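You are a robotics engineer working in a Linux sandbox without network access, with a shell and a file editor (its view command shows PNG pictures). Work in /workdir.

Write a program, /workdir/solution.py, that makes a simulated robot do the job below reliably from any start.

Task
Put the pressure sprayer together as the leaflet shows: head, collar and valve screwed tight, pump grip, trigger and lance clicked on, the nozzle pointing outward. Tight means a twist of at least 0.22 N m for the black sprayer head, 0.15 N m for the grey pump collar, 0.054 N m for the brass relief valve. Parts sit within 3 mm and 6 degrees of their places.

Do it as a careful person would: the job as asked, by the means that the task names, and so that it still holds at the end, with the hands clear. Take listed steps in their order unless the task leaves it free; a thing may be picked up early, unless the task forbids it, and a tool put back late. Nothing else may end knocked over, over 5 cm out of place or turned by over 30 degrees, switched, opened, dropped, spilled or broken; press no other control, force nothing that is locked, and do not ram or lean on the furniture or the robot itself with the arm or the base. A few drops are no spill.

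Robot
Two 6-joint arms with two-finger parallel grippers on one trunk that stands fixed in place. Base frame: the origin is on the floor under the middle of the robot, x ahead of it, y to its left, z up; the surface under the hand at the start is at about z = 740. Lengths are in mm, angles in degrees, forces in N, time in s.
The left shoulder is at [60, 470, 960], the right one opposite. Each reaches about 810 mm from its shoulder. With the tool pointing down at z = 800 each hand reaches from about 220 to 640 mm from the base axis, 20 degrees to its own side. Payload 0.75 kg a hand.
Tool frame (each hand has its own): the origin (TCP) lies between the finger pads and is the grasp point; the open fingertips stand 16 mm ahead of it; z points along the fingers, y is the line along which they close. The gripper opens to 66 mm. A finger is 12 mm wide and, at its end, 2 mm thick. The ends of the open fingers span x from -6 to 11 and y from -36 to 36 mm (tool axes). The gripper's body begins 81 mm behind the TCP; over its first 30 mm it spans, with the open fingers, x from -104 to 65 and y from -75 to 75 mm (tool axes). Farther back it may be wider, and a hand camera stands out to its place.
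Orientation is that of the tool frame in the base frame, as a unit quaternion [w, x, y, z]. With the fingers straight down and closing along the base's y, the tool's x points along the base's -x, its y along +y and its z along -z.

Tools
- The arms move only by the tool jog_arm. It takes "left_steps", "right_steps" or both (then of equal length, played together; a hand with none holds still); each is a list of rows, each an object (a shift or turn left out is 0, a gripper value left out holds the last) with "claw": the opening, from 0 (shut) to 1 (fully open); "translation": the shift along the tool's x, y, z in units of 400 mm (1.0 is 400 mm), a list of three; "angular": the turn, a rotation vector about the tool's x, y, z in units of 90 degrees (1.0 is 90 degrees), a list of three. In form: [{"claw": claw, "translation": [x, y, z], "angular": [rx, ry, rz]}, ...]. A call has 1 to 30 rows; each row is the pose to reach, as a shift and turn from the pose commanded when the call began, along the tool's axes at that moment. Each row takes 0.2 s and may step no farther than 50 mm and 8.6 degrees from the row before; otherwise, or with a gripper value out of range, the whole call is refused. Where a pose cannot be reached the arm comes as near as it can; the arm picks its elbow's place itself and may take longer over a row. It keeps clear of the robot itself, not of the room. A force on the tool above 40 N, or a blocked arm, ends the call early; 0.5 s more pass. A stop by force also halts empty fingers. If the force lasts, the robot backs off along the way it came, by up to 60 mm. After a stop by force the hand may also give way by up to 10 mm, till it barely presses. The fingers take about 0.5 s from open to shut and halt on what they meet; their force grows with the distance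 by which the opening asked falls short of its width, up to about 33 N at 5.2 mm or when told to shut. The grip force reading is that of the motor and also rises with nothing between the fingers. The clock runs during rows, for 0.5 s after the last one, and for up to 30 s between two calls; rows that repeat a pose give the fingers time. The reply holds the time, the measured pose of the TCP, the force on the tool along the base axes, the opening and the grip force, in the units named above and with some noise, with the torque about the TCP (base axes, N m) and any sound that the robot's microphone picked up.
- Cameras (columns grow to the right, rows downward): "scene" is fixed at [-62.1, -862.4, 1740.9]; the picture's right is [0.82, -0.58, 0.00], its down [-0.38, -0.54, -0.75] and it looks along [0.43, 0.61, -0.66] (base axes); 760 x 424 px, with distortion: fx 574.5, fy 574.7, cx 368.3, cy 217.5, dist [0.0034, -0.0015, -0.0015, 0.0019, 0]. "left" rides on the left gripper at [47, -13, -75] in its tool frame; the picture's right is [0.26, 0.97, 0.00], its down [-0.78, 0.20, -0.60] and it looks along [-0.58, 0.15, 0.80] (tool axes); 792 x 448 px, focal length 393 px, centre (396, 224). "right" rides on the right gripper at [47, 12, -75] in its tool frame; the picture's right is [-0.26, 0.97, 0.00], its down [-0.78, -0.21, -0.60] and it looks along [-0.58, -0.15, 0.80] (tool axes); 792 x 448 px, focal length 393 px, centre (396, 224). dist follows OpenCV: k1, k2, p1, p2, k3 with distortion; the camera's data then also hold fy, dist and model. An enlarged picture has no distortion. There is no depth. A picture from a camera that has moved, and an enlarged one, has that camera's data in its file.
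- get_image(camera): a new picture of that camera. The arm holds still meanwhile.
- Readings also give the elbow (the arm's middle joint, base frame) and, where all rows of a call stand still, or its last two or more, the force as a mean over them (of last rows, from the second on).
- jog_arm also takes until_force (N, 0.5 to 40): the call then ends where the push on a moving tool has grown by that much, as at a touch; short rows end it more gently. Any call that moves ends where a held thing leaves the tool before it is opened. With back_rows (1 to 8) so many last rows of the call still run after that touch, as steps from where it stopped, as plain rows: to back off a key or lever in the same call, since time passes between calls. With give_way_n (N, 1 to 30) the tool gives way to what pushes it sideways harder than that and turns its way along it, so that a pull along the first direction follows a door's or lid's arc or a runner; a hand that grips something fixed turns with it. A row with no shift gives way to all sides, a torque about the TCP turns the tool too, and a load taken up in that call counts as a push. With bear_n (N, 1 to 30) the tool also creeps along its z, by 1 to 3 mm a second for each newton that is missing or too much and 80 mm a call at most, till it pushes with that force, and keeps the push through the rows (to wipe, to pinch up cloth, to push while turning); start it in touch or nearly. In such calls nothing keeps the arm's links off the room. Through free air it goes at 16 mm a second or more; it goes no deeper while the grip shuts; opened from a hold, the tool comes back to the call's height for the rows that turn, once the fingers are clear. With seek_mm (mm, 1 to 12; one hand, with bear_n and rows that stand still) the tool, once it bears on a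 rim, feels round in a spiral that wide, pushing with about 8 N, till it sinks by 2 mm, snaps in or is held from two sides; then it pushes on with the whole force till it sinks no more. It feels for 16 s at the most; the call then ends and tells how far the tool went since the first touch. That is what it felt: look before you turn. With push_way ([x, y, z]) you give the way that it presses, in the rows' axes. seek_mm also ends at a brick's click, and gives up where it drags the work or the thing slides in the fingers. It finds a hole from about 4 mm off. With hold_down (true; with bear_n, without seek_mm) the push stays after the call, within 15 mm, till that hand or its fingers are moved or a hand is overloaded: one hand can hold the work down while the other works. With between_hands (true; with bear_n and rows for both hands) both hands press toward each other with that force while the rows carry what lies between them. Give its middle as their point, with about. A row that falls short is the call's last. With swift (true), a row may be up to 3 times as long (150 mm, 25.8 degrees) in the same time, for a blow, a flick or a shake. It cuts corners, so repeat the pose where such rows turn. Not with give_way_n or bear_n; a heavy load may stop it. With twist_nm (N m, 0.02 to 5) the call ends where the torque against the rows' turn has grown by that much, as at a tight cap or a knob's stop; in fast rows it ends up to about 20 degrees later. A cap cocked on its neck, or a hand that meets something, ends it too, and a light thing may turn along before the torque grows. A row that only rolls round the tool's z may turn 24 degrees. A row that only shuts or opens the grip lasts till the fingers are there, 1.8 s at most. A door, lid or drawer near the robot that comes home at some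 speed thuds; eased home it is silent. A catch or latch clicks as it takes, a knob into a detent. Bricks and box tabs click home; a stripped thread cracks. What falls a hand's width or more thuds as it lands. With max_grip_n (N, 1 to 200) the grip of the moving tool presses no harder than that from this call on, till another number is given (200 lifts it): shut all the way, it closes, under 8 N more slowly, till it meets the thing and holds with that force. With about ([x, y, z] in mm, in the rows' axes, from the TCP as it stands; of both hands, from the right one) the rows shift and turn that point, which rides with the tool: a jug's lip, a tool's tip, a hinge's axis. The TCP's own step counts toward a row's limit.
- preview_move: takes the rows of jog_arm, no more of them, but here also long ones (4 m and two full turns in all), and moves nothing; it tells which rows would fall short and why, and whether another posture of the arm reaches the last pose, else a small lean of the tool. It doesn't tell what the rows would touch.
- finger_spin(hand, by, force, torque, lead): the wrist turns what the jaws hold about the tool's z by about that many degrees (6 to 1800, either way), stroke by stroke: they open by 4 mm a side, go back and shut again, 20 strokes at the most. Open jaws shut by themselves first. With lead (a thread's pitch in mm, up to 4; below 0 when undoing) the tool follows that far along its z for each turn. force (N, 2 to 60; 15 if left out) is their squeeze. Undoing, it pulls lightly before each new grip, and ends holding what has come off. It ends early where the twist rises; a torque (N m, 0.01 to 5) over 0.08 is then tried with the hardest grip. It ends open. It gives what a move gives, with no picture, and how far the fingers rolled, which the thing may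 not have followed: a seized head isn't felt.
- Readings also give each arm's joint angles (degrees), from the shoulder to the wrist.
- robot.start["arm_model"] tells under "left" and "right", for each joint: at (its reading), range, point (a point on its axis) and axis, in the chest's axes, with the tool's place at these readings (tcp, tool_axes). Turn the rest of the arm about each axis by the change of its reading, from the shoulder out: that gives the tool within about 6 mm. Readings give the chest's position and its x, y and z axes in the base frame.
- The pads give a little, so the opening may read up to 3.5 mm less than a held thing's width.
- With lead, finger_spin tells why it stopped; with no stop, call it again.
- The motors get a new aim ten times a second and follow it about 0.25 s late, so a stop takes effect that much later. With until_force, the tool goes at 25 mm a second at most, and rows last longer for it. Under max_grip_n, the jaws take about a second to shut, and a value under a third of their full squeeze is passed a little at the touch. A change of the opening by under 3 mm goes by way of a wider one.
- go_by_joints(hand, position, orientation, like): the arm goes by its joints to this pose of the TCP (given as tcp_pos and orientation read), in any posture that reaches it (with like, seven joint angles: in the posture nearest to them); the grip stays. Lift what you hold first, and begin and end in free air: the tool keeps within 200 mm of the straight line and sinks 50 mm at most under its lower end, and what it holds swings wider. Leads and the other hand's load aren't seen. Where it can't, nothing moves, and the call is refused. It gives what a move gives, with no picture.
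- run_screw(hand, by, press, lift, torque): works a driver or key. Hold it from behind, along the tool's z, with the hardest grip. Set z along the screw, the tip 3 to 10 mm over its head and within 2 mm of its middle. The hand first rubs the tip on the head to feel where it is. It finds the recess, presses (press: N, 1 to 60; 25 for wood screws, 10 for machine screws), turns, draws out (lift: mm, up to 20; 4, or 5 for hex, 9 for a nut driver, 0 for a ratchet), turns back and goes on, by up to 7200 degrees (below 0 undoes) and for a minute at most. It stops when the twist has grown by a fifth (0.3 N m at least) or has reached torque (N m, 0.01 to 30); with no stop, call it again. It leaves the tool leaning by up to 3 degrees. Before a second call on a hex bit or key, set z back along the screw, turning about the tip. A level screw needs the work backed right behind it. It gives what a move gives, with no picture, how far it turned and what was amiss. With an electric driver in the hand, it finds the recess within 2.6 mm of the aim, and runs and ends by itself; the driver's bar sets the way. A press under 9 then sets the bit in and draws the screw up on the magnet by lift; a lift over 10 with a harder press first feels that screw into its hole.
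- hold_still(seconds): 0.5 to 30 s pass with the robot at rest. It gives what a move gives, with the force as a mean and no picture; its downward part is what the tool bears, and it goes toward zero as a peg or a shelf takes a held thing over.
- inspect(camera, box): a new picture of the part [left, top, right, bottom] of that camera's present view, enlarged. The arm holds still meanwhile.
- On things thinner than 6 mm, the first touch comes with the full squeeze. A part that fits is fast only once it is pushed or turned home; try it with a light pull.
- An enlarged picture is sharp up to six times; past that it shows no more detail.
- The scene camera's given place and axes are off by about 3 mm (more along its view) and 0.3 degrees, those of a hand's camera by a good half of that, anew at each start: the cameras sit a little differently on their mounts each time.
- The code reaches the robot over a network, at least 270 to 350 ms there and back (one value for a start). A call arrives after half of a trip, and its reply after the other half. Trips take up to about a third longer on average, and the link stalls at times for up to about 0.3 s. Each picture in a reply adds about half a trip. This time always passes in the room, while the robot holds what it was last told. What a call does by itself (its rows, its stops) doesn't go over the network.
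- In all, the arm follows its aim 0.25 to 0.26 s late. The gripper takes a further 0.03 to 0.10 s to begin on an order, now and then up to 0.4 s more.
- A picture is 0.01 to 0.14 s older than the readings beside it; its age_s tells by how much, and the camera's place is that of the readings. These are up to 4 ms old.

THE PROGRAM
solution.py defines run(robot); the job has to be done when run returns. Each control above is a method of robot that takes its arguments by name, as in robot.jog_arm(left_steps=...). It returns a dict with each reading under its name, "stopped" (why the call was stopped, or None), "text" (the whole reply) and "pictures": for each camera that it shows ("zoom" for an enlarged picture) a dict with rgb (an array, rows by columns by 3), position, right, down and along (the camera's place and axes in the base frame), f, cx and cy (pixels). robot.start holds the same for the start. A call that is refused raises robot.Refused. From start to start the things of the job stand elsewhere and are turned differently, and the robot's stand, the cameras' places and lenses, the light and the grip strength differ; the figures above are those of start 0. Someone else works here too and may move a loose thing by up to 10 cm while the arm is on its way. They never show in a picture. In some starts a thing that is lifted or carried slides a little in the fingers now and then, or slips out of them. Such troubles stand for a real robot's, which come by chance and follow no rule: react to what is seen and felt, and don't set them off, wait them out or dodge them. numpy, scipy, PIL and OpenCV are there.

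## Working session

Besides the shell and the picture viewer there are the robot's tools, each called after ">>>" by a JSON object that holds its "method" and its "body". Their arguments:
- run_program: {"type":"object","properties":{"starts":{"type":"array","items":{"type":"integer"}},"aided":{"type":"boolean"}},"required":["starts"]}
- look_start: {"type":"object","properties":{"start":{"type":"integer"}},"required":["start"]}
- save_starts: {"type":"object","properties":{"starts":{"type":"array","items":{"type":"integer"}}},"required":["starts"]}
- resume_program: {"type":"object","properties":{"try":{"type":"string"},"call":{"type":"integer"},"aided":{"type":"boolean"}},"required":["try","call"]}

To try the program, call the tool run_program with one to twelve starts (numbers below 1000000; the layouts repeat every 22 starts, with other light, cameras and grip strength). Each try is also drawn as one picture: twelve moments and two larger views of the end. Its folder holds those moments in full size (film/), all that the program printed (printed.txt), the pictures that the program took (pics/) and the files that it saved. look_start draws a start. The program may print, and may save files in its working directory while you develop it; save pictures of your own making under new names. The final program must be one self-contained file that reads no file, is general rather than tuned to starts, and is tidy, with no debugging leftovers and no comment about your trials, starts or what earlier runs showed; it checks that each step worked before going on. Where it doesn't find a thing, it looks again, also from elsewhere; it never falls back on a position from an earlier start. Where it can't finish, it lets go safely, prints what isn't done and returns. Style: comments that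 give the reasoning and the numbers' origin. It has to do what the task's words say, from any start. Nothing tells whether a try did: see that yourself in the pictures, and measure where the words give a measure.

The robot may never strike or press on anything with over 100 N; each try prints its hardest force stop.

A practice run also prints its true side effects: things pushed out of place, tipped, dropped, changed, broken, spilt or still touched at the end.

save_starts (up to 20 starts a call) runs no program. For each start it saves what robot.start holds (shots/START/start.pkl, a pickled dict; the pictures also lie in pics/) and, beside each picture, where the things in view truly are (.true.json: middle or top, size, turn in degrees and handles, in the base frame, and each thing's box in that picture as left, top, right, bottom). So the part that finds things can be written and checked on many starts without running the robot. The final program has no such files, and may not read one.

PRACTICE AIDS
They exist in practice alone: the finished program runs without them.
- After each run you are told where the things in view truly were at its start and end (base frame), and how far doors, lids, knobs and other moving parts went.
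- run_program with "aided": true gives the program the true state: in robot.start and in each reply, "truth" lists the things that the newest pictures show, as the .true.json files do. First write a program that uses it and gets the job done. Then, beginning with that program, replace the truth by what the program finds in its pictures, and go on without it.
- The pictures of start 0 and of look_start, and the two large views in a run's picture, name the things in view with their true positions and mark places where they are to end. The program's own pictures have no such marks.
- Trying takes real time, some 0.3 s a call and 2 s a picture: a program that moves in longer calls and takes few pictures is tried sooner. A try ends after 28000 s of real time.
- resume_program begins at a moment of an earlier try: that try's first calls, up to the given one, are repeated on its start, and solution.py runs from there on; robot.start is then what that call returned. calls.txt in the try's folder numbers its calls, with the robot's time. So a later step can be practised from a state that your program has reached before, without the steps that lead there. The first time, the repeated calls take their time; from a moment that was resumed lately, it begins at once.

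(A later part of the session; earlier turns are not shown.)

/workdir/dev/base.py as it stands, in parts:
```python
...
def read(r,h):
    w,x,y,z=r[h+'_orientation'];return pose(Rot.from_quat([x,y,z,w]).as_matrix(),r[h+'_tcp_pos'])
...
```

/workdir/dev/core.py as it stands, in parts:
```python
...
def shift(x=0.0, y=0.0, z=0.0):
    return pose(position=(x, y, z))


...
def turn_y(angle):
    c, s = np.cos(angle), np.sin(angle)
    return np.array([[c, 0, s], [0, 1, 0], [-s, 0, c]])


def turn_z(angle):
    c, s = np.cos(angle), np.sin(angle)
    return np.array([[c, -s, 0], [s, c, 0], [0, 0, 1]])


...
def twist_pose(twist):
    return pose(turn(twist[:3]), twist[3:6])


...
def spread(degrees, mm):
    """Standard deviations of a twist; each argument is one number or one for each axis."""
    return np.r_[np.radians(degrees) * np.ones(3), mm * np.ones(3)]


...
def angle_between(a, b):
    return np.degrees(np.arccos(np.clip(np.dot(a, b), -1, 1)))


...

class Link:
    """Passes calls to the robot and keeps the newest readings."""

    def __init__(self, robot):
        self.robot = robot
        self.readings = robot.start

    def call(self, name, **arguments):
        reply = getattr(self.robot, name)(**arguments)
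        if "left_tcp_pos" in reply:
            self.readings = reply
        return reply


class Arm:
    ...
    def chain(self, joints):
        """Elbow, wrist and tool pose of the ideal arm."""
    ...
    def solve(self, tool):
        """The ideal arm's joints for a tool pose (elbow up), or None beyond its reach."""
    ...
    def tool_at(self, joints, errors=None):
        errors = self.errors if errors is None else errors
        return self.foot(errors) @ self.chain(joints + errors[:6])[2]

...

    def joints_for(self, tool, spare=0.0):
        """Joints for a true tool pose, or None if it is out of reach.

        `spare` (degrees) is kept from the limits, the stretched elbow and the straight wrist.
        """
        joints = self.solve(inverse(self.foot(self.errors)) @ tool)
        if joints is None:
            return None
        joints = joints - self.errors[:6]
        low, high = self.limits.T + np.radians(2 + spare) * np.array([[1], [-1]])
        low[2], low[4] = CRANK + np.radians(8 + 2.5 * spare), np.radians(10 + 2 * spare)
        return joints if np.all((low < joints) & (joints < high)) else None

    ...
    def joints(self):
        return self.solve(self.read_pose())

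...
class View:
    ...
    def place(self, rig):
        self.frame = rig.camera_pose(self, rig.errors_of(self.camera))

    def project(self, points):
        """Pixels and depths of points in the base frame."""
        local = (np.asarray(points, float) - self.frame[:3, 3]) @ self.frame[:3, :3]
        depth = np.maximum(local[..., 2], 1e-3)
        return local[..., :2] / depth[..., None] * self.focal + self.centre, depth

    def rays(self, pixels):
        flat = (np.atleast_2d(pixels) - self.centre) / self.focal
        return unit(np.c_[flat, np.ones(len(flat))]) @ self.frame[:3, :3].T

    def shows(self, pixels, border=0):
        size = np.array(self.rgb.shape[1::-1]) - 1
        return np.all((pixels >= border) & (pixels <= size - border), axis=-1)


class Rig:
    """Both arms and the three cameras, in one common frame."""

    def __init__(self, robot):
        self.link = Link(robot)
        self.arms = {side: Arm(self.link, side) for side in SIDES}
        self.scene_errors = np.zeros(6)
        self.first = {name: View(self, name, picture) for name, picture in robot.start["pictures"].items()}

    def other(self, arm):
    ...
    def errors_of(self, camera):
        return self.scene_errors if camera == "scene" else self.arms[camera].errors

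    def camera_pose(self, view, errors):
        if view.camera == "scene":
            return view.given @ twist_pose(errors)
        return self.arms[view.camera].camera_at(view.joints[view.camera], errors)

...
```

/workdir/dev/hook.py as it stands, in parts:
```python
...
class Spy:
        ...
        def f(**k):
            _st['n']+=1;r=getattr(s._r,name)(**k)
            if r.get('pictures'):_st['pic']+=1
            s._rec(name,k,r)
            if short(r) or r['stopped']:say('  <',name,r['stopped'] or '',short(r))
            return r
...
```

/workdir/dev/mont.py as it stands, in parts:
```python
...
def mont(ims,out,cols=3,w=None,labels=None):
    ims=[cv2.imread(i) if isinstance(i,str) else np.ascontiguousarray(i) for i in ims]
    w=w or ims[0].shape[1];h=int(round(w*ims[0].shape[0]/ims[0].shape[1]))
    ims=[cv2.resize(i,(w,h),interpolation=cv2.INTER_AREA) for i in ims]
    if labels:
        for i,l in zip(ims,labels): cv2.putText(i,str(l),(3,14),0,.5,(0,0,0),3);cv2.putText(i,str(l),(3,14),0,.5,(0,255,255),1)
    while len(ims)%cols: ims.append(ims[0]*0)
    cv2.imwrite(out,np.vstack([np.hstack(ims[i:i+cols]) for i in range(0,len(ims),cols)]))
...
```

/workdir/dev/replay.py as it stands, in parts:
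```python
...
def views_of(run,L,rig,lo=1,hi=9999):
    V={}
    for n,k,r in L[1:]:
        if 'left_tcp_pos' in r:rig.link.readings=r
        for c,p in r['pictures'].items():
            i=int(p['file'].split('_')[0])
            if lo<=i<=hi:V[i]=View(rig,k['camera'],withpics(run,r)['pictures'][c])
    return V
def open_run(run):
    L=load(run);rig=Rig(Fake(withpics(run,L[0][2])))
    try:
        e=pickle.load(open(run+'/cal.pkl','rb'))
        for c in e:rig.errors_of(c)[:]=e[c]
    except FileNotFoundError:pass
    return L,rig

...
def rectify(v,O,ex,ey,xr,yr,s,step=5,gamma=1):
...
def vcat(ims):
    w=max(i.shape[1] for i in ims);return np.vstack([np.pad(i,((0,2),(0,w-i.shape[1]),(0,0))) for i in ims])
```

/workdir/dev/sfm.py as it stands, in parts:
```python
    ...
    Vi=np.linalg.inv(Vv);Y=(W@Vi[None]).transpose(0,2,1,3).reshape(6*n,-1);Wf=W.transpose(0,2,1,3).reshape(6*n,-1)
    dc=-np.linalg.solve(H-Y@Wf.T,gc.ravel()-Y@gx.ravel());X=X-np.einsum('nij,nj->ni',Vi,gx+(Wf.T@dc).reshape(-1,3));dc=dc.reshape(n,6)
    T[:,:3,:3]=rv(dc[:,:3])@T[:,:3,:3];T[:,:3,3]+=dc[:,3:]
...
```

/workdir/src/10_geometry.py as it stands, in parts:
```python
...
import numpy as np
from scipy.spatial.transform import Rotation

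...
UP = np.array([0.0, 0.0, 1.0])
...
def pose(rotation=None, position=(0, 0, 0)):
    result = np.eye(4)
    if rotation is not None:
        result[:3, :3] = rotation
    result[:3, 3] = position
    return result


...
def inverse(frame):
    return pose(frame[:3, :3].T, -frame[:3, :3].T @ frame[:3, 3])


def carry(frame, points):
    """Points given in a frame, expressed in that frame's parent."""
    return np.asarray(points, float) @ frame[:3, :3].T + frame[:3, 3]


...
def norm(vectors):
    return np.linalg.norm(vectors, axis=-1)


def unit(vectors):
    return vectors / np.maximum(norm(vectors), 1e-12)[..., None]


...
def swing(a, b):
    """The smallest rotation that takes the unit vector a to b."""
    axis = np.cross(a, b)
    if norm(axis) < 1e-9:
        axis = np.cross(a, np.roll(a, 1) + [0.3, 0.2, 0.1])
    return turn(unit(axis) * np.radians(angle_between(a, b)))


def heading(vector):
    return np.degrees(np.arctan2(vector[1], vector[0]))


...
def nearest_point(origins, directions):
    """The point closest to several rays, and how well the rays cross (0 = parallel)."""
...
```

```bash
cd /workdir
cat > src/20_solids.py <<'E'
# --------------------------------------------------------------------------------------
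# Solids. Each tells its distance from points, which points it hides from an eye, and the
# edges that the eye sees on it: rows of point, tangent and outward normal (0 on a crease).
# --------------------------------------------------------------------------------------

SKIN = 0.03     # edge points stand this far off their solid, so that it doesn't hide them


def spaced(length, step):
    """Evenly spaced shares of a length, about `step` apart."""
    count = max(1, round(length / step))
    return (np.arange(count)[:, None] + 0.5) / count


def edge_rows(points, tangent, outward):
    return np.stack(np.broadcast_arrays(points, tangent, outward), axis=1)


class Lathe:
    """A turned solid; the outline runs anticlockwise round its section, as (radius, height)."""

    def __init__(self, *outline):
        self.corners = np.array(outline, float)
        self.sides = np.roll(self.corners, -1, axis=0) - self.corners
        self.normals = unit(self.sides[:, ::-1] * [1, -1])
        self.real = (self.corners[:, 0] > 0) | (self.sides[:, 0] != 0)     # the axis is no surface

    def distance(self, points):
        offset = np.c_[norm(points[:, :2]), points[:, 2]][:, None] - self.corners
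        share = np.clip((offset * self.sides).sum(2) / (self.sides ** 2).sum(1), 0, 1)
        gap = norm(offset - share[..., None] * self.sides)[:, self.real].min(1)
        spans = (offset[..., 1] > 0) != (offset[..., 1] > self.sides[:, 1])
        crossings = spans & ((offset * self.normals).sum(2) * self.normals[:, 0] < 0)
        return np.where(crossings.sum(1) % 2, -gap, gap)

    def hides(self, points, eye):
        """Each side is part of the cone a r + b z = c; a ray meets it where a quadratic is zero."""
        corners, sides, normals = self.corners[self.real], self.sides[self.real], self.normals[self.real]
        (a, b), ray = normals.T, eye - points
        flat = [(u[:, :2] * v[:, :2]).sum(1, keepdims=True) for u, v in ((ray, ray), (ray, points), (points, points))]
        rest, climb = (normals * corners).sum(1) - b * points[:, 2:], b * ray[:, 2:]
        square, half = a * a * flat[0] - climb ** 2, a * a * flat[1] + climb * rest
        root = half ** 2 * (1 + 1e-12) - square * (a * a * flat[2] - rest ** 2)
        with np.errstate(invalid="ignore", divide="ignore"):
            t = (np.array([-1, 1])[:, None, None] * np.sqrt(root) - half) / square
            radius = np.sqrt(abs(flat[0] * t * t + 2 * flat[1] * t + flat[2])) - corners[:, 0]
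            height = points[:, 2:] + t * ray[:, 2:] - corners[:, 1]
            share = (radius * sides[:, 0] + height * sides[:, 1]) / (sides ** 2).sum(1)
            met = (t > 0) & (t < 1) & (share >= 0) & (share <= 1) & (abs(a * radius + b * height) < 0.01)
        return met.any(axis=(0, 2))

    @staticmethod
    def circle(radius, step):
        angle = 2 * np.pi * spaced(2 * np.pi * radius, step)
        return np.c_[np.cos(angle), np.sin(angle), 0 * angle]

    def surface(self, step):
        spots = [corner + share * side for corner, side in zip(self.corners[self.real], self.sides[self.real])
                 for share in np.linspace(0, 1, int(norm(side) / step) + 1, endpoint=False)]
        return np.vstack([self.circle(radius, step) * radius + UP * height for radius, height in spots])

    def edges(self, eye, step):
        rows = [np.zeros((0, 3, 3))]
        for corner, side, normal, before in zip(self.corners, self.sides, self.normals, np.roll(self.normals, 1, 0)):
            bend = np.degrees(np.arctan2(before[0] * normal[1] - before[1] * normal[0], before @ normal))
            if corner[0] > 0:
                radial = self.circle(corner[0], step)
                points = radial * corner[0] + UP * corner[1]
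                faces = [radial * n[0] + UP * n[1] for n in (before, normal)]
                facing = sum(((eye - points) * face).sum(1) > 0 for face in faces)
                outline, crease = (facing == 1) & (bend > 0), (facing == 2) & (abs(bend) > 60)
                outward = unit(faces[0] + faces[1])
                rows.append(edge_rows(points + SKIN * outward, np.cross(UP, radial),
                                      outward * outline[:, None])[outline | crease])
            # The two lines along which the view grazes this side.
            needed, possible = normal @ corner - normal[1] * eye[2], normal[0] * norm(eye[:2])
            if abs(needed) < possible:
                spots = corner + spaced(norm(side), step) * side + SKIN * normal
                for angle in np.arctan2(eye[1], eye[0]) + np.array([-1, 1]) * np.arccos(needed / possible):
                    plane = np.array([[np.cos(angle), np.sin(angle), 0], UP])
                    rows.append(edge_rows(spots @ plane, unit(side) @ plane, normal @ plane))
        return np.vstack(rows)


class Hull:
    """The convex solid round some points."""

    def __init__(self, points):
        hull = ConvexHull(points)
        self.planes = np.unique(hull.equations.round(6), axis=0)
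        face, corner = np.nonzero(hull.neighbors > np.arange(hull.nsimplex)[:, None])
        faces = hull.equations[np.c_[face, hull.neighbors[face, corner]], :3]
        ends = hull.points[hull.simplices[face[:, None], (corner[:, None] + [1, 2]) % 3]]
        flatness = (faces[:, 0] * faces[:, 1]).sum(1)
        real = flatness < 0.9999
        self.faces, self.ends, self.sharp = faces[real], ends[real], flatness[real] < 0.5

    def distance(self, points):
        """Exact beside a face, and too small (so on the safe side) beyond an edge."""
        return (points @ self.planes[:, :3].T + self.planes[:, 3]).max(1)

    def hides(self, points, eye, margin=0.0):
        height = points @ self.planes[:, :3].T + self.planes[:, 3] - margin
        climb = (eye - points) @ self.planes[:, :3].T + 1e-12
        t = -height / climb
        return np.where(climb < 0, t, 0).max(1, initial=0) < np.where(climb > 0, t, 1).min(1, initial=1)

    def surface(self, step):
        points = np.vstack([a + spaced(norm(b - a), step) * (b - a) for a, b in self.ends] + list(self.ends))
        return points[np.unique((2 * points / step).round(), axis=0, return_index=True)[1]]

    def edges(self, eye, step):
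        facing = (np.einsum("nij,nj->ni", self.faces, eye - self.ends[:, 0]) > 0).sum(1)
        long = norm(self.ends[:, 1] - self.ends[:, 0]) > step / 2
        rows = [np.zeros((0, 3, 3))]
        for i in np.flatnonzero(long & ((facing == 1) | (facing == 2) & self.sharp)):
            (a, b), outward = self.ends[i], unit(self.faces[i].sum(0))
            rows.append(edge_rows(a + spaced(norm(b - a), step) * (b - a) + SKIN * outward, unit(b - a),
                                  outward * (facing[i] == 1)))
        return np.vstack(rows)


class Placed:
    """A solid set into a frame."""

    def __init__(self, solid, frame):
        self.solid, self.frame, self.back = solid, frame, inverse(frame)

    def distance(self, points):
        return self.solid.distance(carry(self.back, points))

    def hides(self, points, eye, **options):
        return self.solid.hides(carry(self.back, points), carry(self.back, eye), **options)

    def surface(self, step):
        return carry(self.frame, self.solid.surface(step))

    def edges(self, eye, step):
        rows = self.solid.edges(carry(self.back, eye), step) @ self.frame[:3, :3].T
        rows[:, 0] += self.frame[:3, 3]
        return rows


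class Union:
    """Several solids as one."""

    def __init__(self, *solids):
        self.solids = solids

    def distance(self, points):
        return np.min([solid.distance(points) for solid in self.solids], axis=0)

    def hides(self, points, eye, **options):
        return np.any([solid.hides(points, eye, **options) for solid in self.solids], axis=0)

    def surface(self, step):
        return np.vstack([solid.surface(step) for solid in self.solids])

    def edges(self, eye, step):
        return np.vstack([solid.edges(eye, step) for solid in self.solids])


def block(x, y, z, rounding=0.0):
    """A box between the given limits, its edges rounded."""
    corners = np.array(list(itertools.product(*[(low + rounding, high - rounding) for low, high in (x, y, z)])))
    ways = unit(np.array(list(itertools.product((-1.0, 0.0, 1.0), repeat=3))))
    return Hull((corners[:, None] + rounding * ways).reshape(-1, 3))


def tube(start, end, radius):
    way = np.subtract(end, start)
    solid = Lathe((0, 0), (radius, 0), (radius, norm(way)), (0, norm(way)))
    return Placed(solid, pose(swing(UP, unit(way)), start))


def loft(*sections):
    """The convex solid through rectangles, each given as z, x from, x to, y from, y to."""
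    return Hull([(x, y, z) for z, *limits in sections for x in limits[:2] for y in limits[2:]])


E
sed -i 's/^from scipy.spatial.transform import Rotation/from scipy.spatial import ConvexHull\nfrom scipy.spatial.transform import Rotation/' src/10_geometry.py
./build
cat > /tmp/m.py <<'E'
from replay import *
run='runs/012_start7';L,rig=open_run(run);V=views_of(run,L,rig,17,19)
# triangulate hole centres roughly
sc=792/700
pix={'boss':[(289,228),(978-700,191)],'lance':[(206,130),(877-700,110)],'valve':[(374,257),(1082-700,202)],'trig':[(427,298),(1149-700,233)]}
P={}
for n,ps in pix.items():
    P[n]=nearest_point(np.array([V[i].frame[:3,3] for i in (17,18)]),np.vstack([V[i].rays(np.array(p)*sc) for i,p in zip((17,18),ps)]))[0];print(n,P[n])
ex=unit((P['lance']-P['trig'])*[1,1,0]);ey=np.cross(UP,ex);O=np.r_[P['boss'][:2],749]
print(heading(ex),[(n,((p-O)@np.c_[ex,ey,UP]).round(1)) for n,p in P.items()],[ (V[i].frame[:3,3]-O)@np.c_[ex,ey,UP] for i in V])
cv2.imwrite('v/a.png',vcat([rectify(V[19],O-ey*7,ex,UP,(-95,60),(-5,70),7,5,.6),rectify(V[18],O+UP*44,ex,ey,(-95,60),(-30,30),7,5,.6)]))
E
./py /tmp/m.py
```

```text
boss [605.68 128.77 810.38]
lance [564.5  131.29 795.95]
valve [645.01 128.67 796.12]
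trig [674.82 127.3  796.19]
177.93010221852236 [('boss', array([ 0. ,  0. , 61.4])), ('lance', array([41.2, -1. , 46.9])), ('valve', array([-39.3,  -1.3,  47.1])), ('trig', array([-69.1,  -1. ,  47.2]))] [array([ 132.74, -195.24,  297.95]), array([  41.98, -234.14,  268.86]), array([  42.12, -231.76,  107.46])]
```

View /workdir/v/a.png

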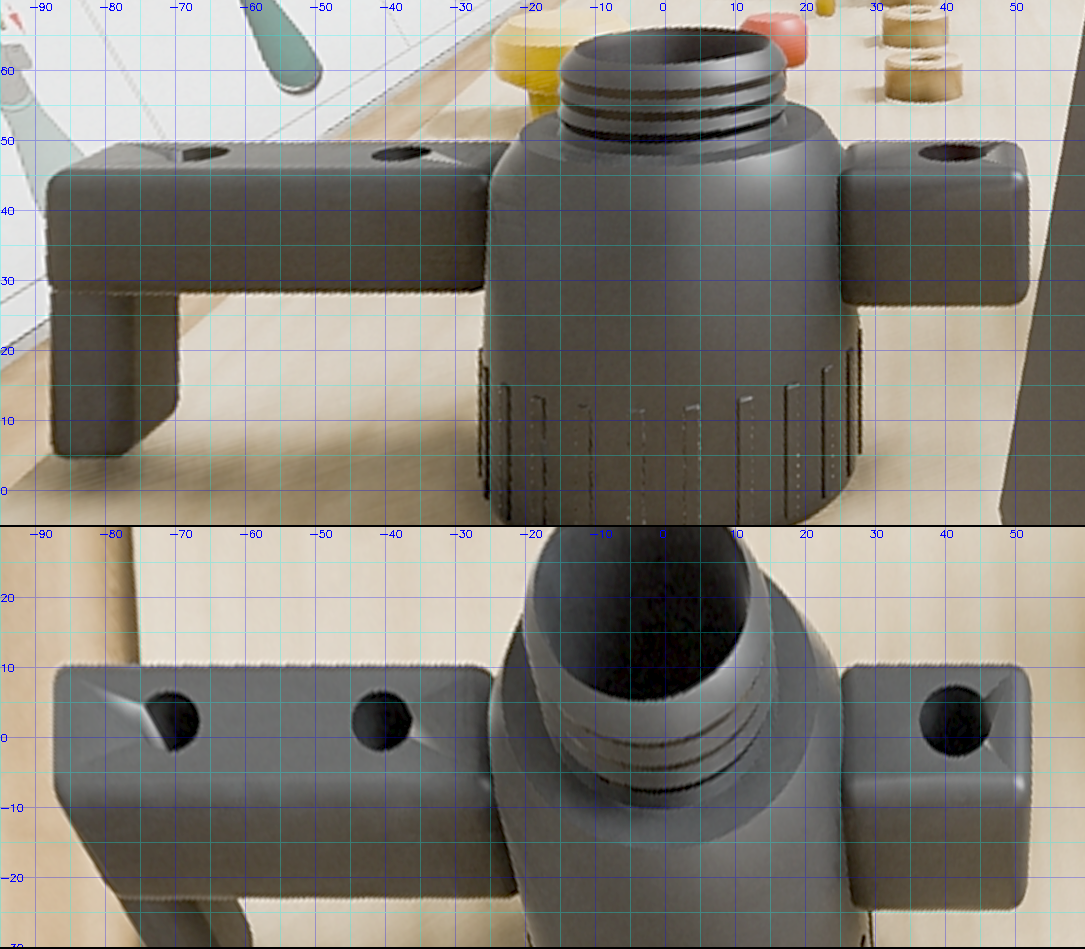

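```bash
cd /workdir && cat > dev/shapes0.py <<'E'
from core import *
def ring(x,z,r): return Placed(Lathe((r,0),(r+.3,0),(r,.1)),shift(x,0,z))
def along(a,pitch,*outline): return Placed(Lathe(*outline),pose(turn_y(np.radians(90-pitch)),a))
S={}
S['flask']=(dict(r0=52,z0=6,r1=51,z1=18,r2=27,z2=110,r3=27,z3=130,r4=21,z4=135,r5=20.5,rb=18),lambda r0,z0,r1,z1,r2,z2,r3,z3,r4,z4,r5,rb:
  Lathe((0,0),(r0,0),(r0,z0),(r1,z0),(r1,z1),(r2,z2),(r3,z3),(r4,z4),(r4,149),(r5,150),(rb,150),(rb,10),(0,10)))
S['strainer']=(dict(r0=16.8,z1=85,z2=88,r2=16.3,rb=14),lambda r0,z1,z2,r2,rb:
  Lathe((0,0),(r0,0),(r0,z1),(21,z1),(21,z2),(r2,z2),(r2,96),(rb,96),(rb,3),(0,3)))
S['seal']=(dict(ri=17.2,ro=21,h=4),lambda ri,ro,h:Lathe((ri,0),(ro,0),(ro,h),(ri,h)))
S['barrel']=(dict(rc=11,zc=2,r=13,z=115,rf=16.5,rb=11),lambda rc,zc,r,z,rf,rb:Lathe((0,0),(rc,0),(r,zc),(r,z),(rf,z),(rf,118),(rb,118),(rb,4),(0,4)))
S['rod']=(dict(r=4),lambda r:Lathe((0,0),(10,0),(10,10),(r,10),(r,142),(0,142)))
S['collar']=(dict(r=21.3,h=17,rb=4.7),lambda r,h,rb:Lathe((17,0),(r,0),(r,h),(rb,h),(rb,13),(17,13)))
S['grip']=(dict(r0=9.5,z0=12,z1=15,z2=25,r3=15),lambda r0,z0,z1,z2,r3:Lathe((4.3,0),(r0,0),(r0,z0),(19,z1),(19,z2),(r3,30),(0,30),(0,12),(4.3,12)))
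S['valve']=(dict(r0=4,z0=7,r1=8,z1=22.5,r2=3),lambda r0,z0,r1,z1,r2:Lathe((0,0),(r0-1,0),(r0,1),(r0,z0),(r1,z0),(r1,z1),(r2,z1),(r2,25),(0,25)))
S['trigger']=(dict(r0=4,z0=8,rr=8,z1=10,r1=10.5,z2=19,r3=8),lambda r0,z0,rr,z1,r1,z2,r3:Lathe((0,0),(r0-1,0),(r0,1),(r0,z0),(rr,z0),(r1,z1),(r1,z2),(r3,23),(0,23)))
S['head']=(dict(rk=26.7,r=26,z1=44,r2=22,z2=50,rb=16.3,ri=14.5,xh=-88,xs=52,w=8,zh=29,zs=27,zt=47,l0=-87,l1=-75,lw=7,lz=5,h0=-70,h1=-40,h2=41,a0=4.3,a2=5),
 lambda rk,r,z1,r2,z2,rb,ri,xh,xs,w,zh,zs,zt,l0,l1,lw,lz,h0,h1,h2,a0,a2:Union(
  Lathe((22,0),(rk,0),(rk,19),(r,21),(r,z1),(r2,z2),(rb,z2),(rb,60.5),(ri,62),(ri,28),(22,28)),
  block((xh,-24),(-w,w),(zh,zt),2),block((24,xs),(-w,w),(zs,zt),2),block((l0,l1),(-lw,lw),(lz,33),2),Mouth((h0,0,zt),a0),Mouth((h1,0,zt),a0),Mouth((h2,0,zt),a2)))
E
python3 - <<'E'
import re
s=open('/workdir/src/20_solids.py').read()
s=s.replace('''class Placed:''','''class Mouth:
    """The rim of an upright hole in some other solid: an edge to see, and nothing more."""

    def __init__(self, middle, radius):
        self.middle, self.radius = middle + SKIN * UP, radius

    def distance(self, points):
        return norm(points - self.middle)

    def hides(self, points, eye):
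        return np.zeros(len(points), bool)

    def surface(self, step):
        return self.middle[None]

    def edges(self, eye, step):
        radial = Lathe.circle(self.radius, step / 2)
        return edge_rows(self.middle + self.radius * radial, np.cross(UP, radial), 0.0)


class Placed:''')
open('/workdir/src/20_solids.py','w').write(s)
E
cat > src/25_parts.py <<'E'
# --------------------------------------------------------------------------------------
# The things on the table
# --------------------------------------------------------------------------------------

class Thing:
    """A rigid thing. `local` is its pose in the base frame or, while an arm holds it, in the tool's."""

    def __init__(self, name, shape, colour=None, turned=True):
        self.name, self.shape, self.colour = name, shape, colour
        self.turned = turned        # looks the same all round its axis
        self.local = self.arm = None
        self.skin = shape.surface(6.0)
        self.middle = (self.skin.min(0) + self.skin.max(0)) / 2
        self.radius = norm(self.skin - self.middle).max()

    @property
    def pose(self):
        return self.local if self.arm is None else self.arm.tool @ self.local

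    @property
    def centre(self):
        return carry(self.pose, self.middle)

    def pose_in(self, view):
        return self.local if self.arm is None else view.tools[self.arm.side] @ self.local


E
cat > src/50_fitting.py <<'E'
# --------------------------------------------------------------------------------------
# Fitting the things' edges to pictures
# --------------------------------------------------------------------------------------

CAMERA_PLAY = {"left": 0.5, "right": 0.5, "scene": 1.0}     # mm left over after the calibration
CANDIDATES = 5                                              # picture edges kept for each model point


def in_sight(view, points, things):
    """Which points the view shows, hidden neither by these things nor by the robot."""
    eye = view.frame[:3, 3]
    pixels, depth = view.project(points)
    seen = view.shows(pixels, 2) & (depth > 15)
    if not seen.any():
        return seen
    rays = points - eye
    for thing in things:
        if thing.local is not None:
            frame = thing.pose_in(view)
            towards = carry(frame, thing.middle) - eye
            share = np.clip(rays @ towards / (rays ** 2).sum(1), 0, 1)
            near = seen & (norm(share[:, None] * rays - towards) < thing.radius + 1)
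            if near.any():
                seen[near] = ~Placed(thing.shape, frame).hides(points[near], eye)
    if seen.any():
        seen[seen] = ~view.robot.hides(points[seen], eye, margin=0.8)
    return seen


class Sighting:
    """One thing's visible edge points in one view, and the picture's edges within `reach` of each.

    offsets, strengths: how far along its normal (mm) each candidate lies, and how clear it is.
    slopes: how a point moves along its normal with the thing's twist about its middle.
    normals: those normals in the base frame.
    """

    def __init__(self, view, thing, things, reach):
        frame = thing.pose_in(view)
        eye = view.frame[:3, 3]
        grain = max(norm(carry(frame, thing.middle) - eye) / view.focal, reach / 24, 0.1)   # mm a pixel
        self.view, self.thing, self.grain = view, thing, grain
        rows = Placed(thing.shape, frame).edges(eye, max(2.5 * grain, thing.radius / 30, 0.7))
        rows = rows[in_sight(view, rows[:, 0], things)]
        normals = np.cross(unit(rows[:, 0] - eye), rows[:, 1])
        rows, normals = rows[norm(normals) > 0.25], unit(normals[norm(normals) > 0.25])
        outward = (normals * rows[:, 2]).sum(1)
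        self.points, self.normals = rows[:, 0], np.where(outward[:, None] < 0, -normals, normals)
        self.outline = outward != 0
        self.weights = np.where(self.outline, 1.0, 0.6)
        arms, ways = carry(inverse(frame), self.points) - thing.middle, self.normals @ frame[:3, :3]
        self.slopes = np.c_[np.cross(arms, ways), ways]
        self.offsets = self.strengths = np.zeros((0, CANDIDATES))
        if len(rows):
            self.search(max(int(reach / grain) + 2, 5))

    def search(self, count):
        view, grain = self.view, self.grain
        sideways = np.cross(self.normals, unit(self.points - view.frame[:3, 3]))
        steps, lanes = np.arange(-count - 2, count + 3) * grain, np.arange(-2, 3) * grain
        spots = (self.points[:, None, None] + steps[:, None] * self.normals[:, None, None]
                 + lanes[:, None, None] * sideways[:, None, None])
        strip = view.sample(spots, grain)                       # point, lane, step, colour
        tone = np.log(strip + 14)       # contrast counts by ratio, except in the noise of the darkest tones
        line = tone.mean(1)
        across = norm(line[:, 2:] - line[:, :-2])
        along = norm(tone[:, 3:].mean(1) - tone[:, :2].mean(1))[:, 1:-1] * 2 / 3
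        before, here, after = across[:, :-2], across[:, 1:-1], across[:, 2:]
        clear = here ** 2 / (here ** 2 + 0.07 ** 2 + 6 * along[:, 1:-1] ** 2) * (here / (here + 0.1)) ** 0.5
        clear *= (here > before) & (here >= after)
        offsets = steps[2:-2] + grain * np.clip((after - before) / (4 * here - 2 * after - 2 * before + 1e-9), -1, 1)
        best = np.argsort(-clear * np.exp(-(offsets / steps[-1]) ** 2 / 2), axis=1)[:, :CANDIDATES]
        self.offsets, self.strengths = (np.take_along_axis(a, best, 1) for a in (offsets, clear))

    def matches(self):
        """For each point, from 0 to 1: whether a clear edge lies on it."""
        return (self.strengths * np.exp(-self.offsets ** 2 / (2 * max(0.4, self.grain) ** 2))).max(1, initial=0)


class Fit:
    """Moves things until their edges lie on those in the views.

    `doubts` gives for each thing the spread of its twist about its middle, in its own axes.
    The first view's camera is taken as true; the others may shift by their play.
    Afterwards `quality` is each thing's share of matched edge, and `sureness` its covariance.
    """

    def __init__(self, views, doubts, things):
        self.views, self.movers = [view for view in views if view is not None], list(doubts)
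        self.things = [thing for thing in things if thing not in doubts] + self.movers
        plays = [np.full(3, CAMERA_PLAY[view.camera] if i else 0.01) for i, view in enumerate(self.views)]
        self.spreads = np.concatenate([np.maximum(doubts[thing], 1e-4) for thing in self.movers] + plays)
        self.state, self.random = np.zeros(len(self.spreads)), np.random.default_rng(0)
        self.origins = [thing.local for thing in self.movers], [view.frame for view in self.views]
        reach = max(2.5 * norm(doubts[thing] * np.repeat([thing.radius / 2, 1], 3)) / 1.7 for thing in self.movers)
        reach = min(reach, 16.0) + 1.5
        try:
            while reach > 1.6:
                self.improve(reach, tries=48)
                reach /= 2
            self.improve(1.2, tries=1)
            self.sightings = self.look(1.2)
        finally:
            for view, frame in zip(self.views, self.origins[1]):
                view.frame = frame
        self.quality, self.sureness = {}, {}
        for i, thing in enumerate(self.movers):
            own = [s for s in self.sightings if s.thing is thing]
            self.quality[thing] = sum(s.matches() @ s.weights for s in own) / (sum(s.weights.sum() for s in own) + 5)
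            self.sureness[thing] = self.covariance[6 * i:6 * i + 6, 6 * i:6 * i + 6]

    def look(self, reach):
        return [Sighting(view, thing, self.things, reach) for view in self.views for thing in self.movers]

    def improve(self, reach, tries):
        """Robust least squares from several random beginnings at once; the best end is kept."""
        sightings, blocks = self.look(reach), []
        for s in sightings:
            blocks.append(np.zeros((len(s.points), len(self.state))))
            thing, view = 6 * self.movers.index(s.thing), 6 * len(self.movers) + 3 * self.views.index(s.view)
            blocks[-1][:, thing:thing + 6], blocks[-1][:, view:view + 3] = s.slopes, -s.normals
        slopes = np.vstack(blocks)
        offsets = np.vstack([s.offsets for s in sightings]).T[:, None].astype(np.float32)
        strengths = np.vstack([s.strengths * s.weights[:, None] for s in sightings]).T[:, None].astype(np.float32)
        finest = np.concatenate([np.full(len(s.points), max(0.25, 0.7 * s.grain)) for s in sightings])
        prior = self.spreads ** -2.0
        steps = self.random.normal(size=(tries, len(prior))) * self.spreads * 1.3
        steps[0] = 0
        steps /= np.maximum(1, np.sqrt(((steps @ slopes.T) ** 2).sum(1) / (len(slopes) + 1)) * 2.5 / reach)[:, None]
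        for width in np.geomspace(reach / 3, max(reach / 12, 0.25), 8):
            variance = (np.maximum(width, finest) ** 2).astype(np.float32)
            misses = offsets - (steps @ slopes.T).astype(np.float32)
            likely = strengths * np.exp(np.maximum(-misses ** 2 / (2 * variance), -30))
            total = likely.sum(0) + 0.15                # the chance that the true edge isn't seen
            trust = 0.15 / variance / total             # neighbouring points err together
            pull = (trust * (likely * misses).sum(0)) @ slopes - prior * (self.state + steps)
            curvature = (slopes.T * (trust * likely.sum(0))[:, None]) @ slopes + np.diag(prior)
            steps = steps + 1.3 * np.linalg.solve(curvature, pull[..., None])[..., 0]
        merit = 0.15 * np.log(likely.max(0, initial=0) + 0.15).sum(1) - (self.state + steps) ** 2 @ prior / 2
        self.state = self.state + steps[merit.argmax()]
        self.covariance = np.linalg.inv(curvature[merit.argmax()])
        twists, shifts = np.split(self.state, [6 * len(self.movers)])
        for thing, origin, twist in zip(self.movers, self.origins[0], twists.reshape(-1, 6)):
            thing.local = origin @ shift(*thing.middle) @ twist_pose(twist) @ shift(*-thing.middle)
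        for view, origin, offset in zip(self.views, self.origins[1], shifts.reshape(-1, 3)):
            view.frame = shift(*offset) @ origin


E
python3 - <<'E'
s=open('/workdir/src/40_camera.py').read()
s=s.replace('''        self.frame = rig.camera_pose(self, rig.errors_of(self.camera))
''','''        self.frame = rig.camera_pose(self, rig.errors_of(self.camera))
        self.tools = {side: arm.tool_at(self.joints[side]) for side, arm in rig.arms.items()}
        self.robot = Union(*[arm.body(self.joints[side], self.widths[side], fingers_only=side == self.camera)
                             for side, arm in rig.arms.items()])
''')
s=s.replace('''        return np.all((pixels >= border) & (pixels <= size - border), axis=-1)
''','''        return np.all((pixels >= border) & (pixels <= size - border), axis=-1)

    def sample(self, points, grain):
        """The colours at these points, smoothed to about `grain` mm."""
        pixels, depth = self.project(points)
        pixels = np.clip(pixels, 0, np.array(self.rgb.shape[1::-1]) - 1).reshape(len(points), -1, 2)
        blur = 0.6 * max(1.0, grain * self.focal / np.median(depth))
        low = np.maximum(pixels.min(axis=(0, 1)) - 3 * blur - 1, 0).astype(int)
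        high = (pixels.max(axis=(0, 1)) + 3 * blur + 2).astype(int)
        patch = cv2.GaussianBlur(self.rgb[low[1]:high[1], low[0]:high[0]].astype(np.float32), (0, 0), blur)
        return cv2.remap(patch, (pixels - low).astype(np.float32), None, cv2.INTER_LINEAR).reshape(points.shape)
''')
open('/workdir/src/40_camera.py','w').write(s)
s=open('/workdir/src/30_arm.py').read()
s=s.replace('''

class Link:''','''
# The hand in the tool frame, measured in pictures taken by the other hand. A finger's y counts
# from its tip's inner face.
FINGER = Union(loft((16, 0, 10.5, 0, 2), (0, -7, 13, 1, 9), (-33, -21, 19, 3.4, 22), (-50, -29, 20, 4.6, 28),
                    (-73, -21, 21, 6, 28)),
               loft((-36, 0, 21, 3.6, 23), (-44, 0, 27, 4.2, 26), (-54, 0, 28, 5, 28), (-66, 0, 21, 6, 28)))
PALM = Union(block((-40, 30), (-77, 77), (-100, -73)), block((-40, 30), (-40, 40), (-230, -100)),
             block((-115, -40), (-30, 30), (-138, -90)), block((30, 65), (-28, 28), (-100, -68)))
LIMB = block((-30, 30), (-35, 35), (-20, 320))


class Link:''',1)
s=s.replace('''    def joints_for(self''','''    def body(self, joints, width, fingers_only=False):
        """The arm as a solid in the base frame."""
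        tool = self.tool_at(joints)
        solids = [Placed(FINGER, tool @ np.diag([1.0, side, 1, 1]) @ shift(y=width / 2)) for side in (1, -1)]
        if not fingers_only:
            elbow, wrist, _ = self.chain(joints + self.errors[:6])
            solids += [Placed(PALM, tool)] + [Placed(LIMB, pose(swing(UP, unit(end - start)), start))
                                              for start, end in ((self.shoulder, elbow), (elbow, wrist))]
        return Union(*solids)

    def joints_for(self''',1)
open('/workdir/src/30_arm.py','w').write(s)
E
cat >> dev/replay.py <<'E'
def draw(view,things,occ=None,size=400,focus=None,margin=1.15,gamma=.8,flip=True,shiftcam=None,rad=None):
    """crop round the focus with model edges as dots"""
    occ=occ if occ is not None else things;focus=things[0] if focus is None else focus
    c=carry(focus.pose_in(view),focus.middle) if hasattr(focus,'middle') else np.asarray(focus,float);u,d=view.project(c);r=(rad or focus.radius*margin)*view.focal/d;s=size/2/r
    sg=-1 if flip and view.frame[2,1]>0 else 1
    M=np.array([[sg*s,0,size/2-sg*s*u[0]],[0,sg*s,size/2-sg*s*u[1]]]);src=view.rgb[:,:,::-1]
    if s<.7:src=cv2.GaussianBlur(src,(0,0),.4/s)
    im=cv2.warpAffine(np.ascontiguousarray(src),M,(size,size),flags=cv2.INTER_CUBIC);im=(255*(im/255)**gamma).astype(np.uint8)
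    for t in things:
        S=Sighting(view,t,occ,1.2)
        for p,m,o in zip(view.project(S.points)[0],S.matches(),S.outline):
            q=M@np.r_[p,1];cv2.circle(im,(int(q[0]*16),int(q[1]*16)),14,((0,255,0) if o else (255,255,0)) if m>.3 else (255,0,255),-1,cv2.LINE_AA,4)
    return im
def truths(L,upto=10**9):
    T={}
    for n,k,r in L[:upto+1]:
        for t in r.get('truth') or []:T[t['name']]=t
    return lambda n:next((t for k,t in T.items() if n in k),None)
E
./build; cat > /tmp/m.py <<'E'
from replay import *
from shapes0 import S
import time
run='runs/011_start7';L,rig=open_run(run);V=views_of(run,L,rig,27,59);T=truths(L)
names='flask strainer seal barrel head rod collar grip valve trigger lance'.split();ims=[];P={}
for i,n in enumerate(names[:-1]):
    th=Thing(n,S[n][1](**S[n][0]));t=T(n)
    th.local=pose(turn_z(np.radians(t['yaw'])),t['centre'])@shift(*-th.middle);vs=[V[27+3*i+k] for k in range(3)]
    t0=time.time();f=Fit(vs,{th:spread([1,1,3 if n=='head' else 0],np.array([4,4,1.5]))},[]);P[n]=th.local
    print(n,'%.2fs q%.2f'%(time.time()-t0,f.quality[th]),th.centre-t['centre'],'tilt %.2f'%angle_between(th.pose[:3,2],UP),f.state[9:],np.sqrt(np.diag(f.sureness[th]))[3:])
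    ims+=[draw(v,[th],size=266) for v in vs]
pickle.dump(P,open('/tmp/P.pkl','wb'))
mont(ims,'v/a.png',6)
E
./py /tmp/m.py
```

```text
flask 0.25s q0.49 [-4.43 -2.23 -0.68] tilt 0.17 [ 0.08  0.49 -0.    0.06 -1.29  0.06] [0.1  0.27 0.19]
strainer 0.25s q0.64 [-2.2  -1.57 -0.06] tilt 0.05 [ 0.18  0.04 -0.33  0.2  -0.29 -0.44] [0.18 0.19 0.07]
seal 0.36s q0.82 [-5.09 -2.01  0.78] tilt 0.17 [-0.5   0.05 -0.77 -0.65  0.46 -0.43] [0.14 0.37 0.16]
barrel 0.16s q0.63 [-1.61 -2.54 -0.09] tilt 0.14 [ 0.11  0.62  0.98  0.94 -1.29  0.39] [0.1  0.33 0.09]
head 0.27s q0.47 [-4.12 -3.33 -0.59] tilt 0.75 [ 0.48  0.22  0.1   0.18 -0.33  0.34] [0.4  0.2  0.08]
rod 0.10s q0.56 [-1.81  0.43  0.19] tilt 0.10 [ 0.1   0.06 -0.    0.   -0.   -0.  ] [0.2  0.81 0.44]
collar 0.23s q0.57 [-6.78 -1.26  0.27] tilt 0.70 [-0.43  0.51  0.6  -0.14  0.25 -0.01] [0.31 0.33 0.14]
grip 0.15s q0.50 [-4.02 -1.95 -1.02] tilt 0.32 [ 0.04  0.61  0.8  -0.   -0.   -0.  ] [0.27 0.55 0.13]
valve 0.12s q0.34 [-1.22 -5.43  0.79] tilt 0.83 [ 0.08  0.25  0.12 -0.    0.    0.  ] [0.47 0.28 0.14]
trigger 0.09s q0.67 [-5.1  -1.13  0.82] tilt 0.57 [ 0.31  1.11  0.72 -0.   -0.    0.  ] [0.42 0.48 0.15]
```

View /workdir/v/a.png

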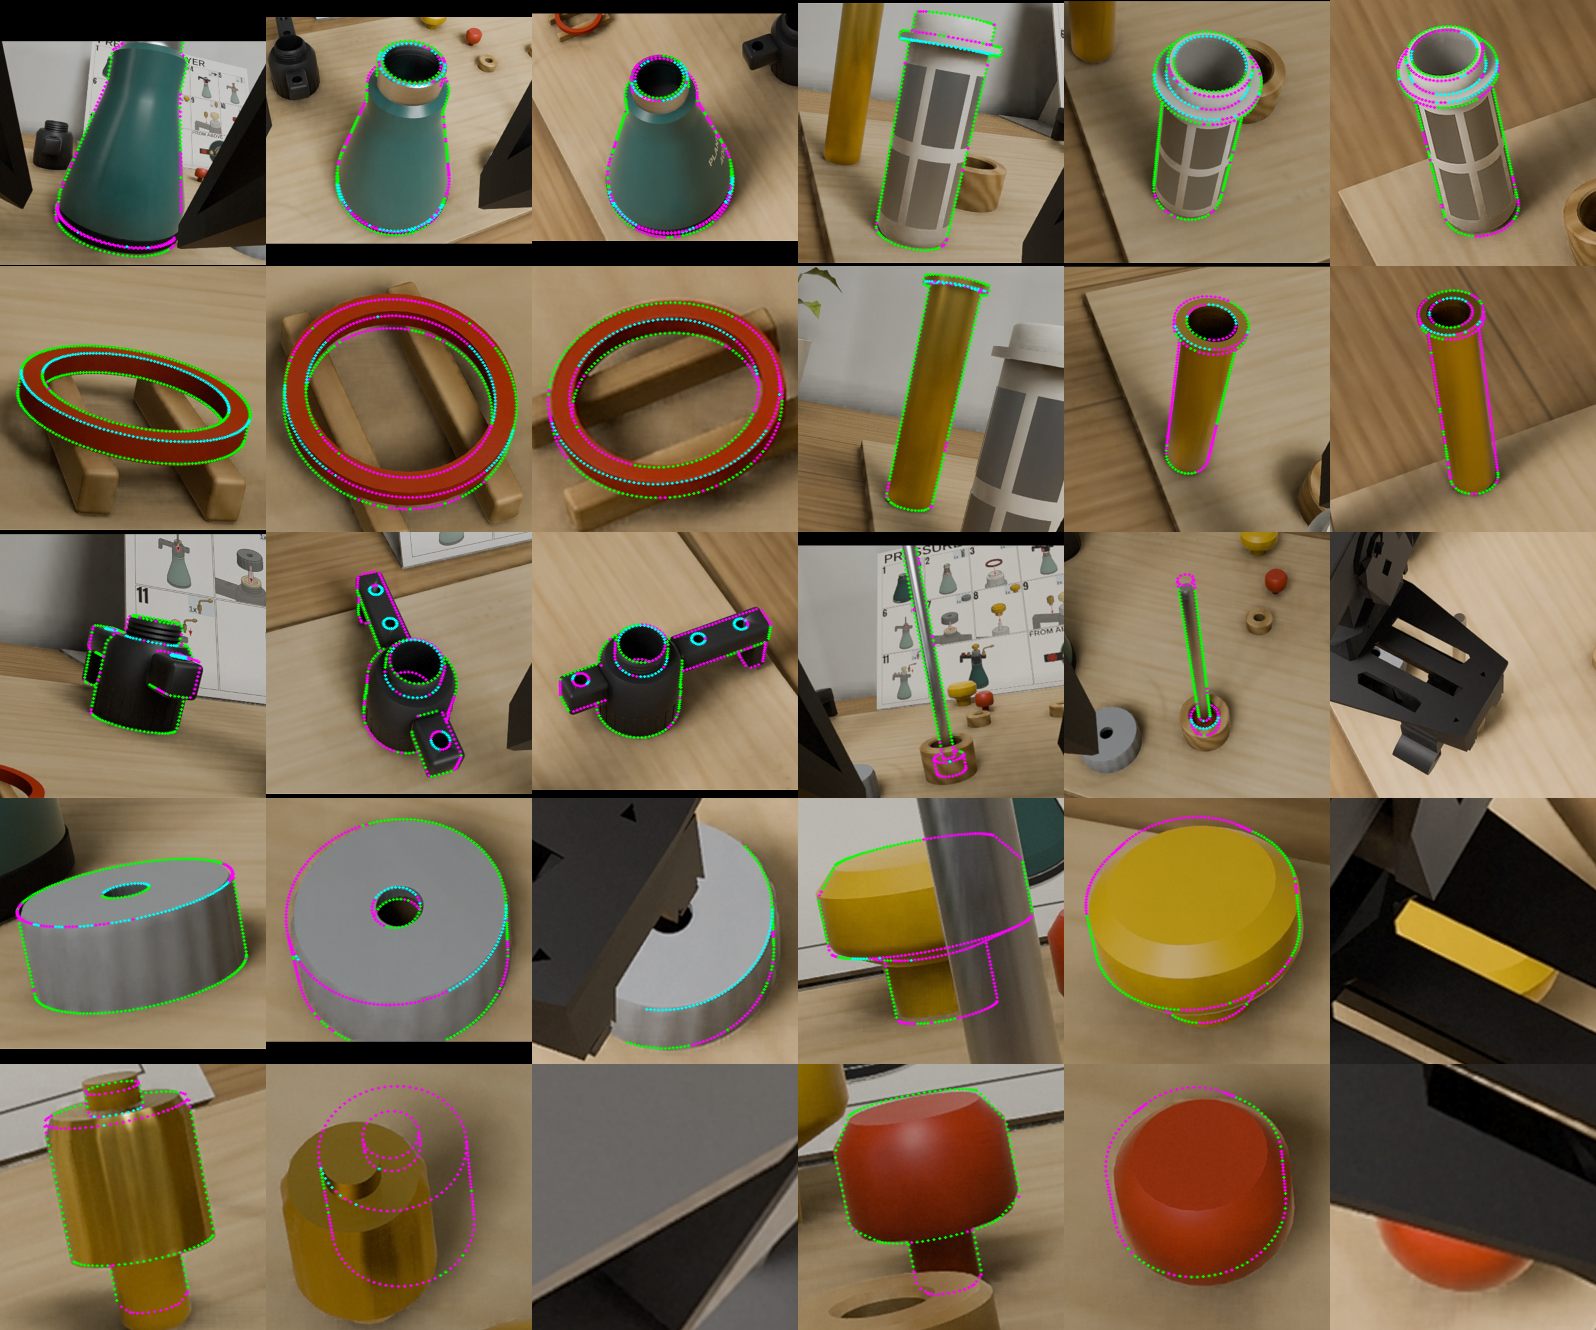

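```bash
cd /workdir && cat > dev/refine.py <<'E'
from replay import *
from scipy.optimize import least_squares
from scipy.spatial import cKDTree
import copy
def shifted(f):
    out=[]
    for v,o in zip(f.views,f.state[6*len(f.movers):].reshape(-1,3)):
        v=copy.copy(v);v.frame=shift(*o)@v.frame;out.append(v)
    return out
def refine(name,par,make,groups,rounds=(1.5,1.,.6),occ=(),yaw=False,sig=1.5):
    """groups: list of [views, pose]"""
    par=dict(par);p0=np.array(list(par.values()),float)
    for reach in rounds:
        data=[]
        for g in groups:
            th=Thing(name,make(**par));th.local=g[1];f=Fit(g[0],{th:spread([.2,.2,1 if yaw else 0],.5)},occ);g[1]=th.local;g[2:]=[shifted(f),th,f.quality[th]]
            for v in g[2]:
                s=Sighting(v,th,list(occ)+[th],reach)
                if len(s.points)<10:continue
                w=s.strengths*np.exp(-(s.offsets/reach)**2);k=w.argmax(1);i=np.arange(len(k));ok=(s.strengths[i,k]>.4)&(abs(s.offsets[i,k])<reach)
                P=(s.points+s.normals*s.offsets[i,k][:,None])[ok];B=inverse(th.local)
                data.append((carry(B,v.frame[:3,3]),carry(B,P),carry(B,s.points[ok]),s.normals[ok]@th.local[:3,:3],s.weights[ok]**2))
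        n=len(p0)
        def res(x):
            sh=make(*x[:n]);out=[(x[:n]-p0)/sig*.3,x[n:]*.3]
            for (eye,P,Q,N,w),o in zip(data,x[n:].reshape(-1,3)):
                E=sh.edges(eye,.5);nn=unit(np.cross(E[:,0]-eye,E[:,1]))
                F=lambda p,m:np.c_[p,2*(m[:,:,None]*m[:,None,:]).reshape(-1,9)]
                j=cKDTree(F(E[:,0],nn)).query(F(Q,N))[1];m=nn[j]*np.sign((nn[j]*N).sum(1))[:,None]
                out.append(((P+o-E[j,0])*m).sum(1)*w)
            return np.concatenate(out)
        x=np.r_[list(par.values()),np.zeros(3*len(data))]
        for it in range(2):
            r=res(x);J=np.array([np.clip((res(x+.05*e)-r)/.05,-2,2) for e in np.eye(len(x))]).T;d=np.zeros(len(x))
            for k in range(12):
                w=1/(1+((r+J@d)/(reach/5))**2);w[:len(x)]=1;d=-np.linalg.solve(J.T*w@J,J.T@(w*r))
            x=x+np.clip(d,-2,2)
        par=dict(zip(par,x[:n]))
    print(name,'q',[round(float(g[4]),2) for g in groups],'mad %.3f'%np.median(abs(r[len(x):])),','.join('%s=%.1f'%kv for kv in par.items()))
    return par
E
python3 - <<'E'
s=open('/workdir/dev/shapes0.py').read()
s=s.replace("dict(r0=52,z0=6,r1=51,z1=18,r2=27,z2=110,r3=27,z3=130,r4=21,z4=135,r5=20.5,rb=18),lambda r0,z0,r1,z1,r2,z2,r3,z3,r4,z4,r5,rb:","dict(r0=52,z0=8,r1=51,z1=18,rm=40,r2=28,z2=110,r3=26,z3=130,r4=21,z4=135,r5=20.5,rb=18),lambda r0,z0,r1,z1,rm,r2,z2,r3,z3,r4,z4,r5,rb:").replace("(r1,z1),(r2,z2),(r3,z3),(r4,z4)","(r1,z1),(rm,64),(r2,z2),(r3,z3),(r4,z4)")
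s=s.replace("(dict(r=4),lambda r:Lathe((0,0),(10,0),(10,10),(r,10),(r,142),(0,142)))","(dict(r=4,rt=3,h=142),lambda r,rt,h:Lathe((0,0),(10,0),(10,10),(r,10),(r,h-1),(rt,h),(0,h)))")
s=s.replace("dict(r0=4,z0=7,r1=8,z1=22.5,r2=3),lambda r0,z0,r1,z1,r2:","dict(r0=4,z0=7,r1=8,zz=21,rr=7,z1=22.5,r2=3),lambda r0,z0,r1,zz,rr,z1,r2:").replace("(r1,z0),(r1,z1),(r2,z1),(r2,25)","(r1,z0),(r1,zz),(rr,z1),(r2,z1),(r2,25)")
open('/workdir/dev/shapes0.py','w').write(s)
E
cat > /tmp/m.py <<'E'
from refine import *
from shapes0 import S
run='runs/011_start7';L,rig=open_run(run);V=views_of(run,L,rig,1,59);T=truths(L)
run='runs/012_start7';L2,rig2=open_run(run);V2=views_of(run,L2,rig2,17,24)
names='flask strainer seal barrel head rod collar grip valve trigger lance'.split();ims=[]
TH={}
for n in names[:-1]:
    th=TH[n]=Thing(n,S[n][1](**S[n][0]));t=T(n);th.local=pose(turn_z(np.radians(t['yaw'])),t['centre']+np.array([-5+t['centre'][1]/150,-2,0]))@shift(*-th.middle)
for i,n in enumerate(names[:-1]):
    th=TH[n];vs=[V[27+3*i+k] for k in range(3)]+[V2[k] for k in {'flask':(21,22,23,24),'head':(17,18,19,24),'rod':(23,),'trigger':(21,),'collar':(23,24),'grip':(24,)}.get(n,())]
    occ=[t for t in TH.values() if t is not th]
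    f=Fit(vs,{th:spread([.1,.1,2 if n=='head' else 0],np.array([1.5,1.5,.5]))},occ);g=[[vs,th.local]]
    refine(n,*S[n],g,occ=occ,yaw=n=='head');print('   ',g[0][3].centre-T(n)['centre'])
    ims+=[draw(v,[g[0][3]],occ+[g[0][3]],size=266) for v in g[0][2][:2]+g[0][2][-1:]]
mont(ims,'v/a.png',6)
E
time ./py /tmp/m.py
```

```text
flask q [0.66] mad 0.069 r0=51.9,z0=9.8,r1=51.8,z1=16.7,rm=39.3,r2=26.8,z2=105.9,r3=26.9,z3=128.0,r4=21.3,z4=133.1,r5=20.4,rb=18.4
    [-3.71 -2.77  0.52]
strainer q [0.64] mad 0.076 r0=16.8,z1=84.9,z2=88.0,r2=15.9,rb=14.1
    [-2.26 -1.57 -0.01]
seal q [0.87] mad 0.018 ri=17.1,ro=21.1,h=4.4
    [-4.65 -2.15  0.53]
barrel q [0.77] mad 0.035 rc=10.4,zc=2.9,r=12.6,z=115.1,rf=16.1,rb=11.0
    [-2.59 -2.37 -0.19]
head q [0.71] mad 0.055 rk=26.3,r=26.0,z1=43.4,r2=21.8,z2=50.0,rb=16.5,ri=14.0,xh=-87.5,xs=51.8,w=9.4,zh=28.4,zs=26.4,zt=45.8,l0=-87.3,l1=-76.3,lw=8.7,lz=4.5,h0=-70.2,h1=-40.2,h2=40.9,a0=4.1,a2=4.9
    [-4.41 -3.48 -0.25]
rod q [0.56] mad 0.072 r=3.9,rt=3.0,h=141.8
    [-6.55 -0.88 -0.11]
collar q [0.61] mad 0.076 r=21.1,h=17.2,rb=4.4
    [-6.73 -1.23  0.19]
grip q [0.66] mad 0.054 r0=8.9,z0=10.5,z1=15.6,z2=25.3,r3=14.3
    [-5.33 -2.04 -0.59]
valve q [0.59] mad 0.029 r0=3.7,z0=6.2,r1=7.9,zz=20.2,rr=7.0,z1=22.8,r2=3.0
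    [-5.88 -2.48 -0.2 ]
trigger q [0.78] mad 0.047 r0=3.6,z0=9.1,rr=9.2,z1=11.0,r1=10.3,z2=19.9,r3=7.8
    [-6.66 -1.34  0.78]
real	0m19.638s
user	0m24.691s
sys	0m0.132s
```

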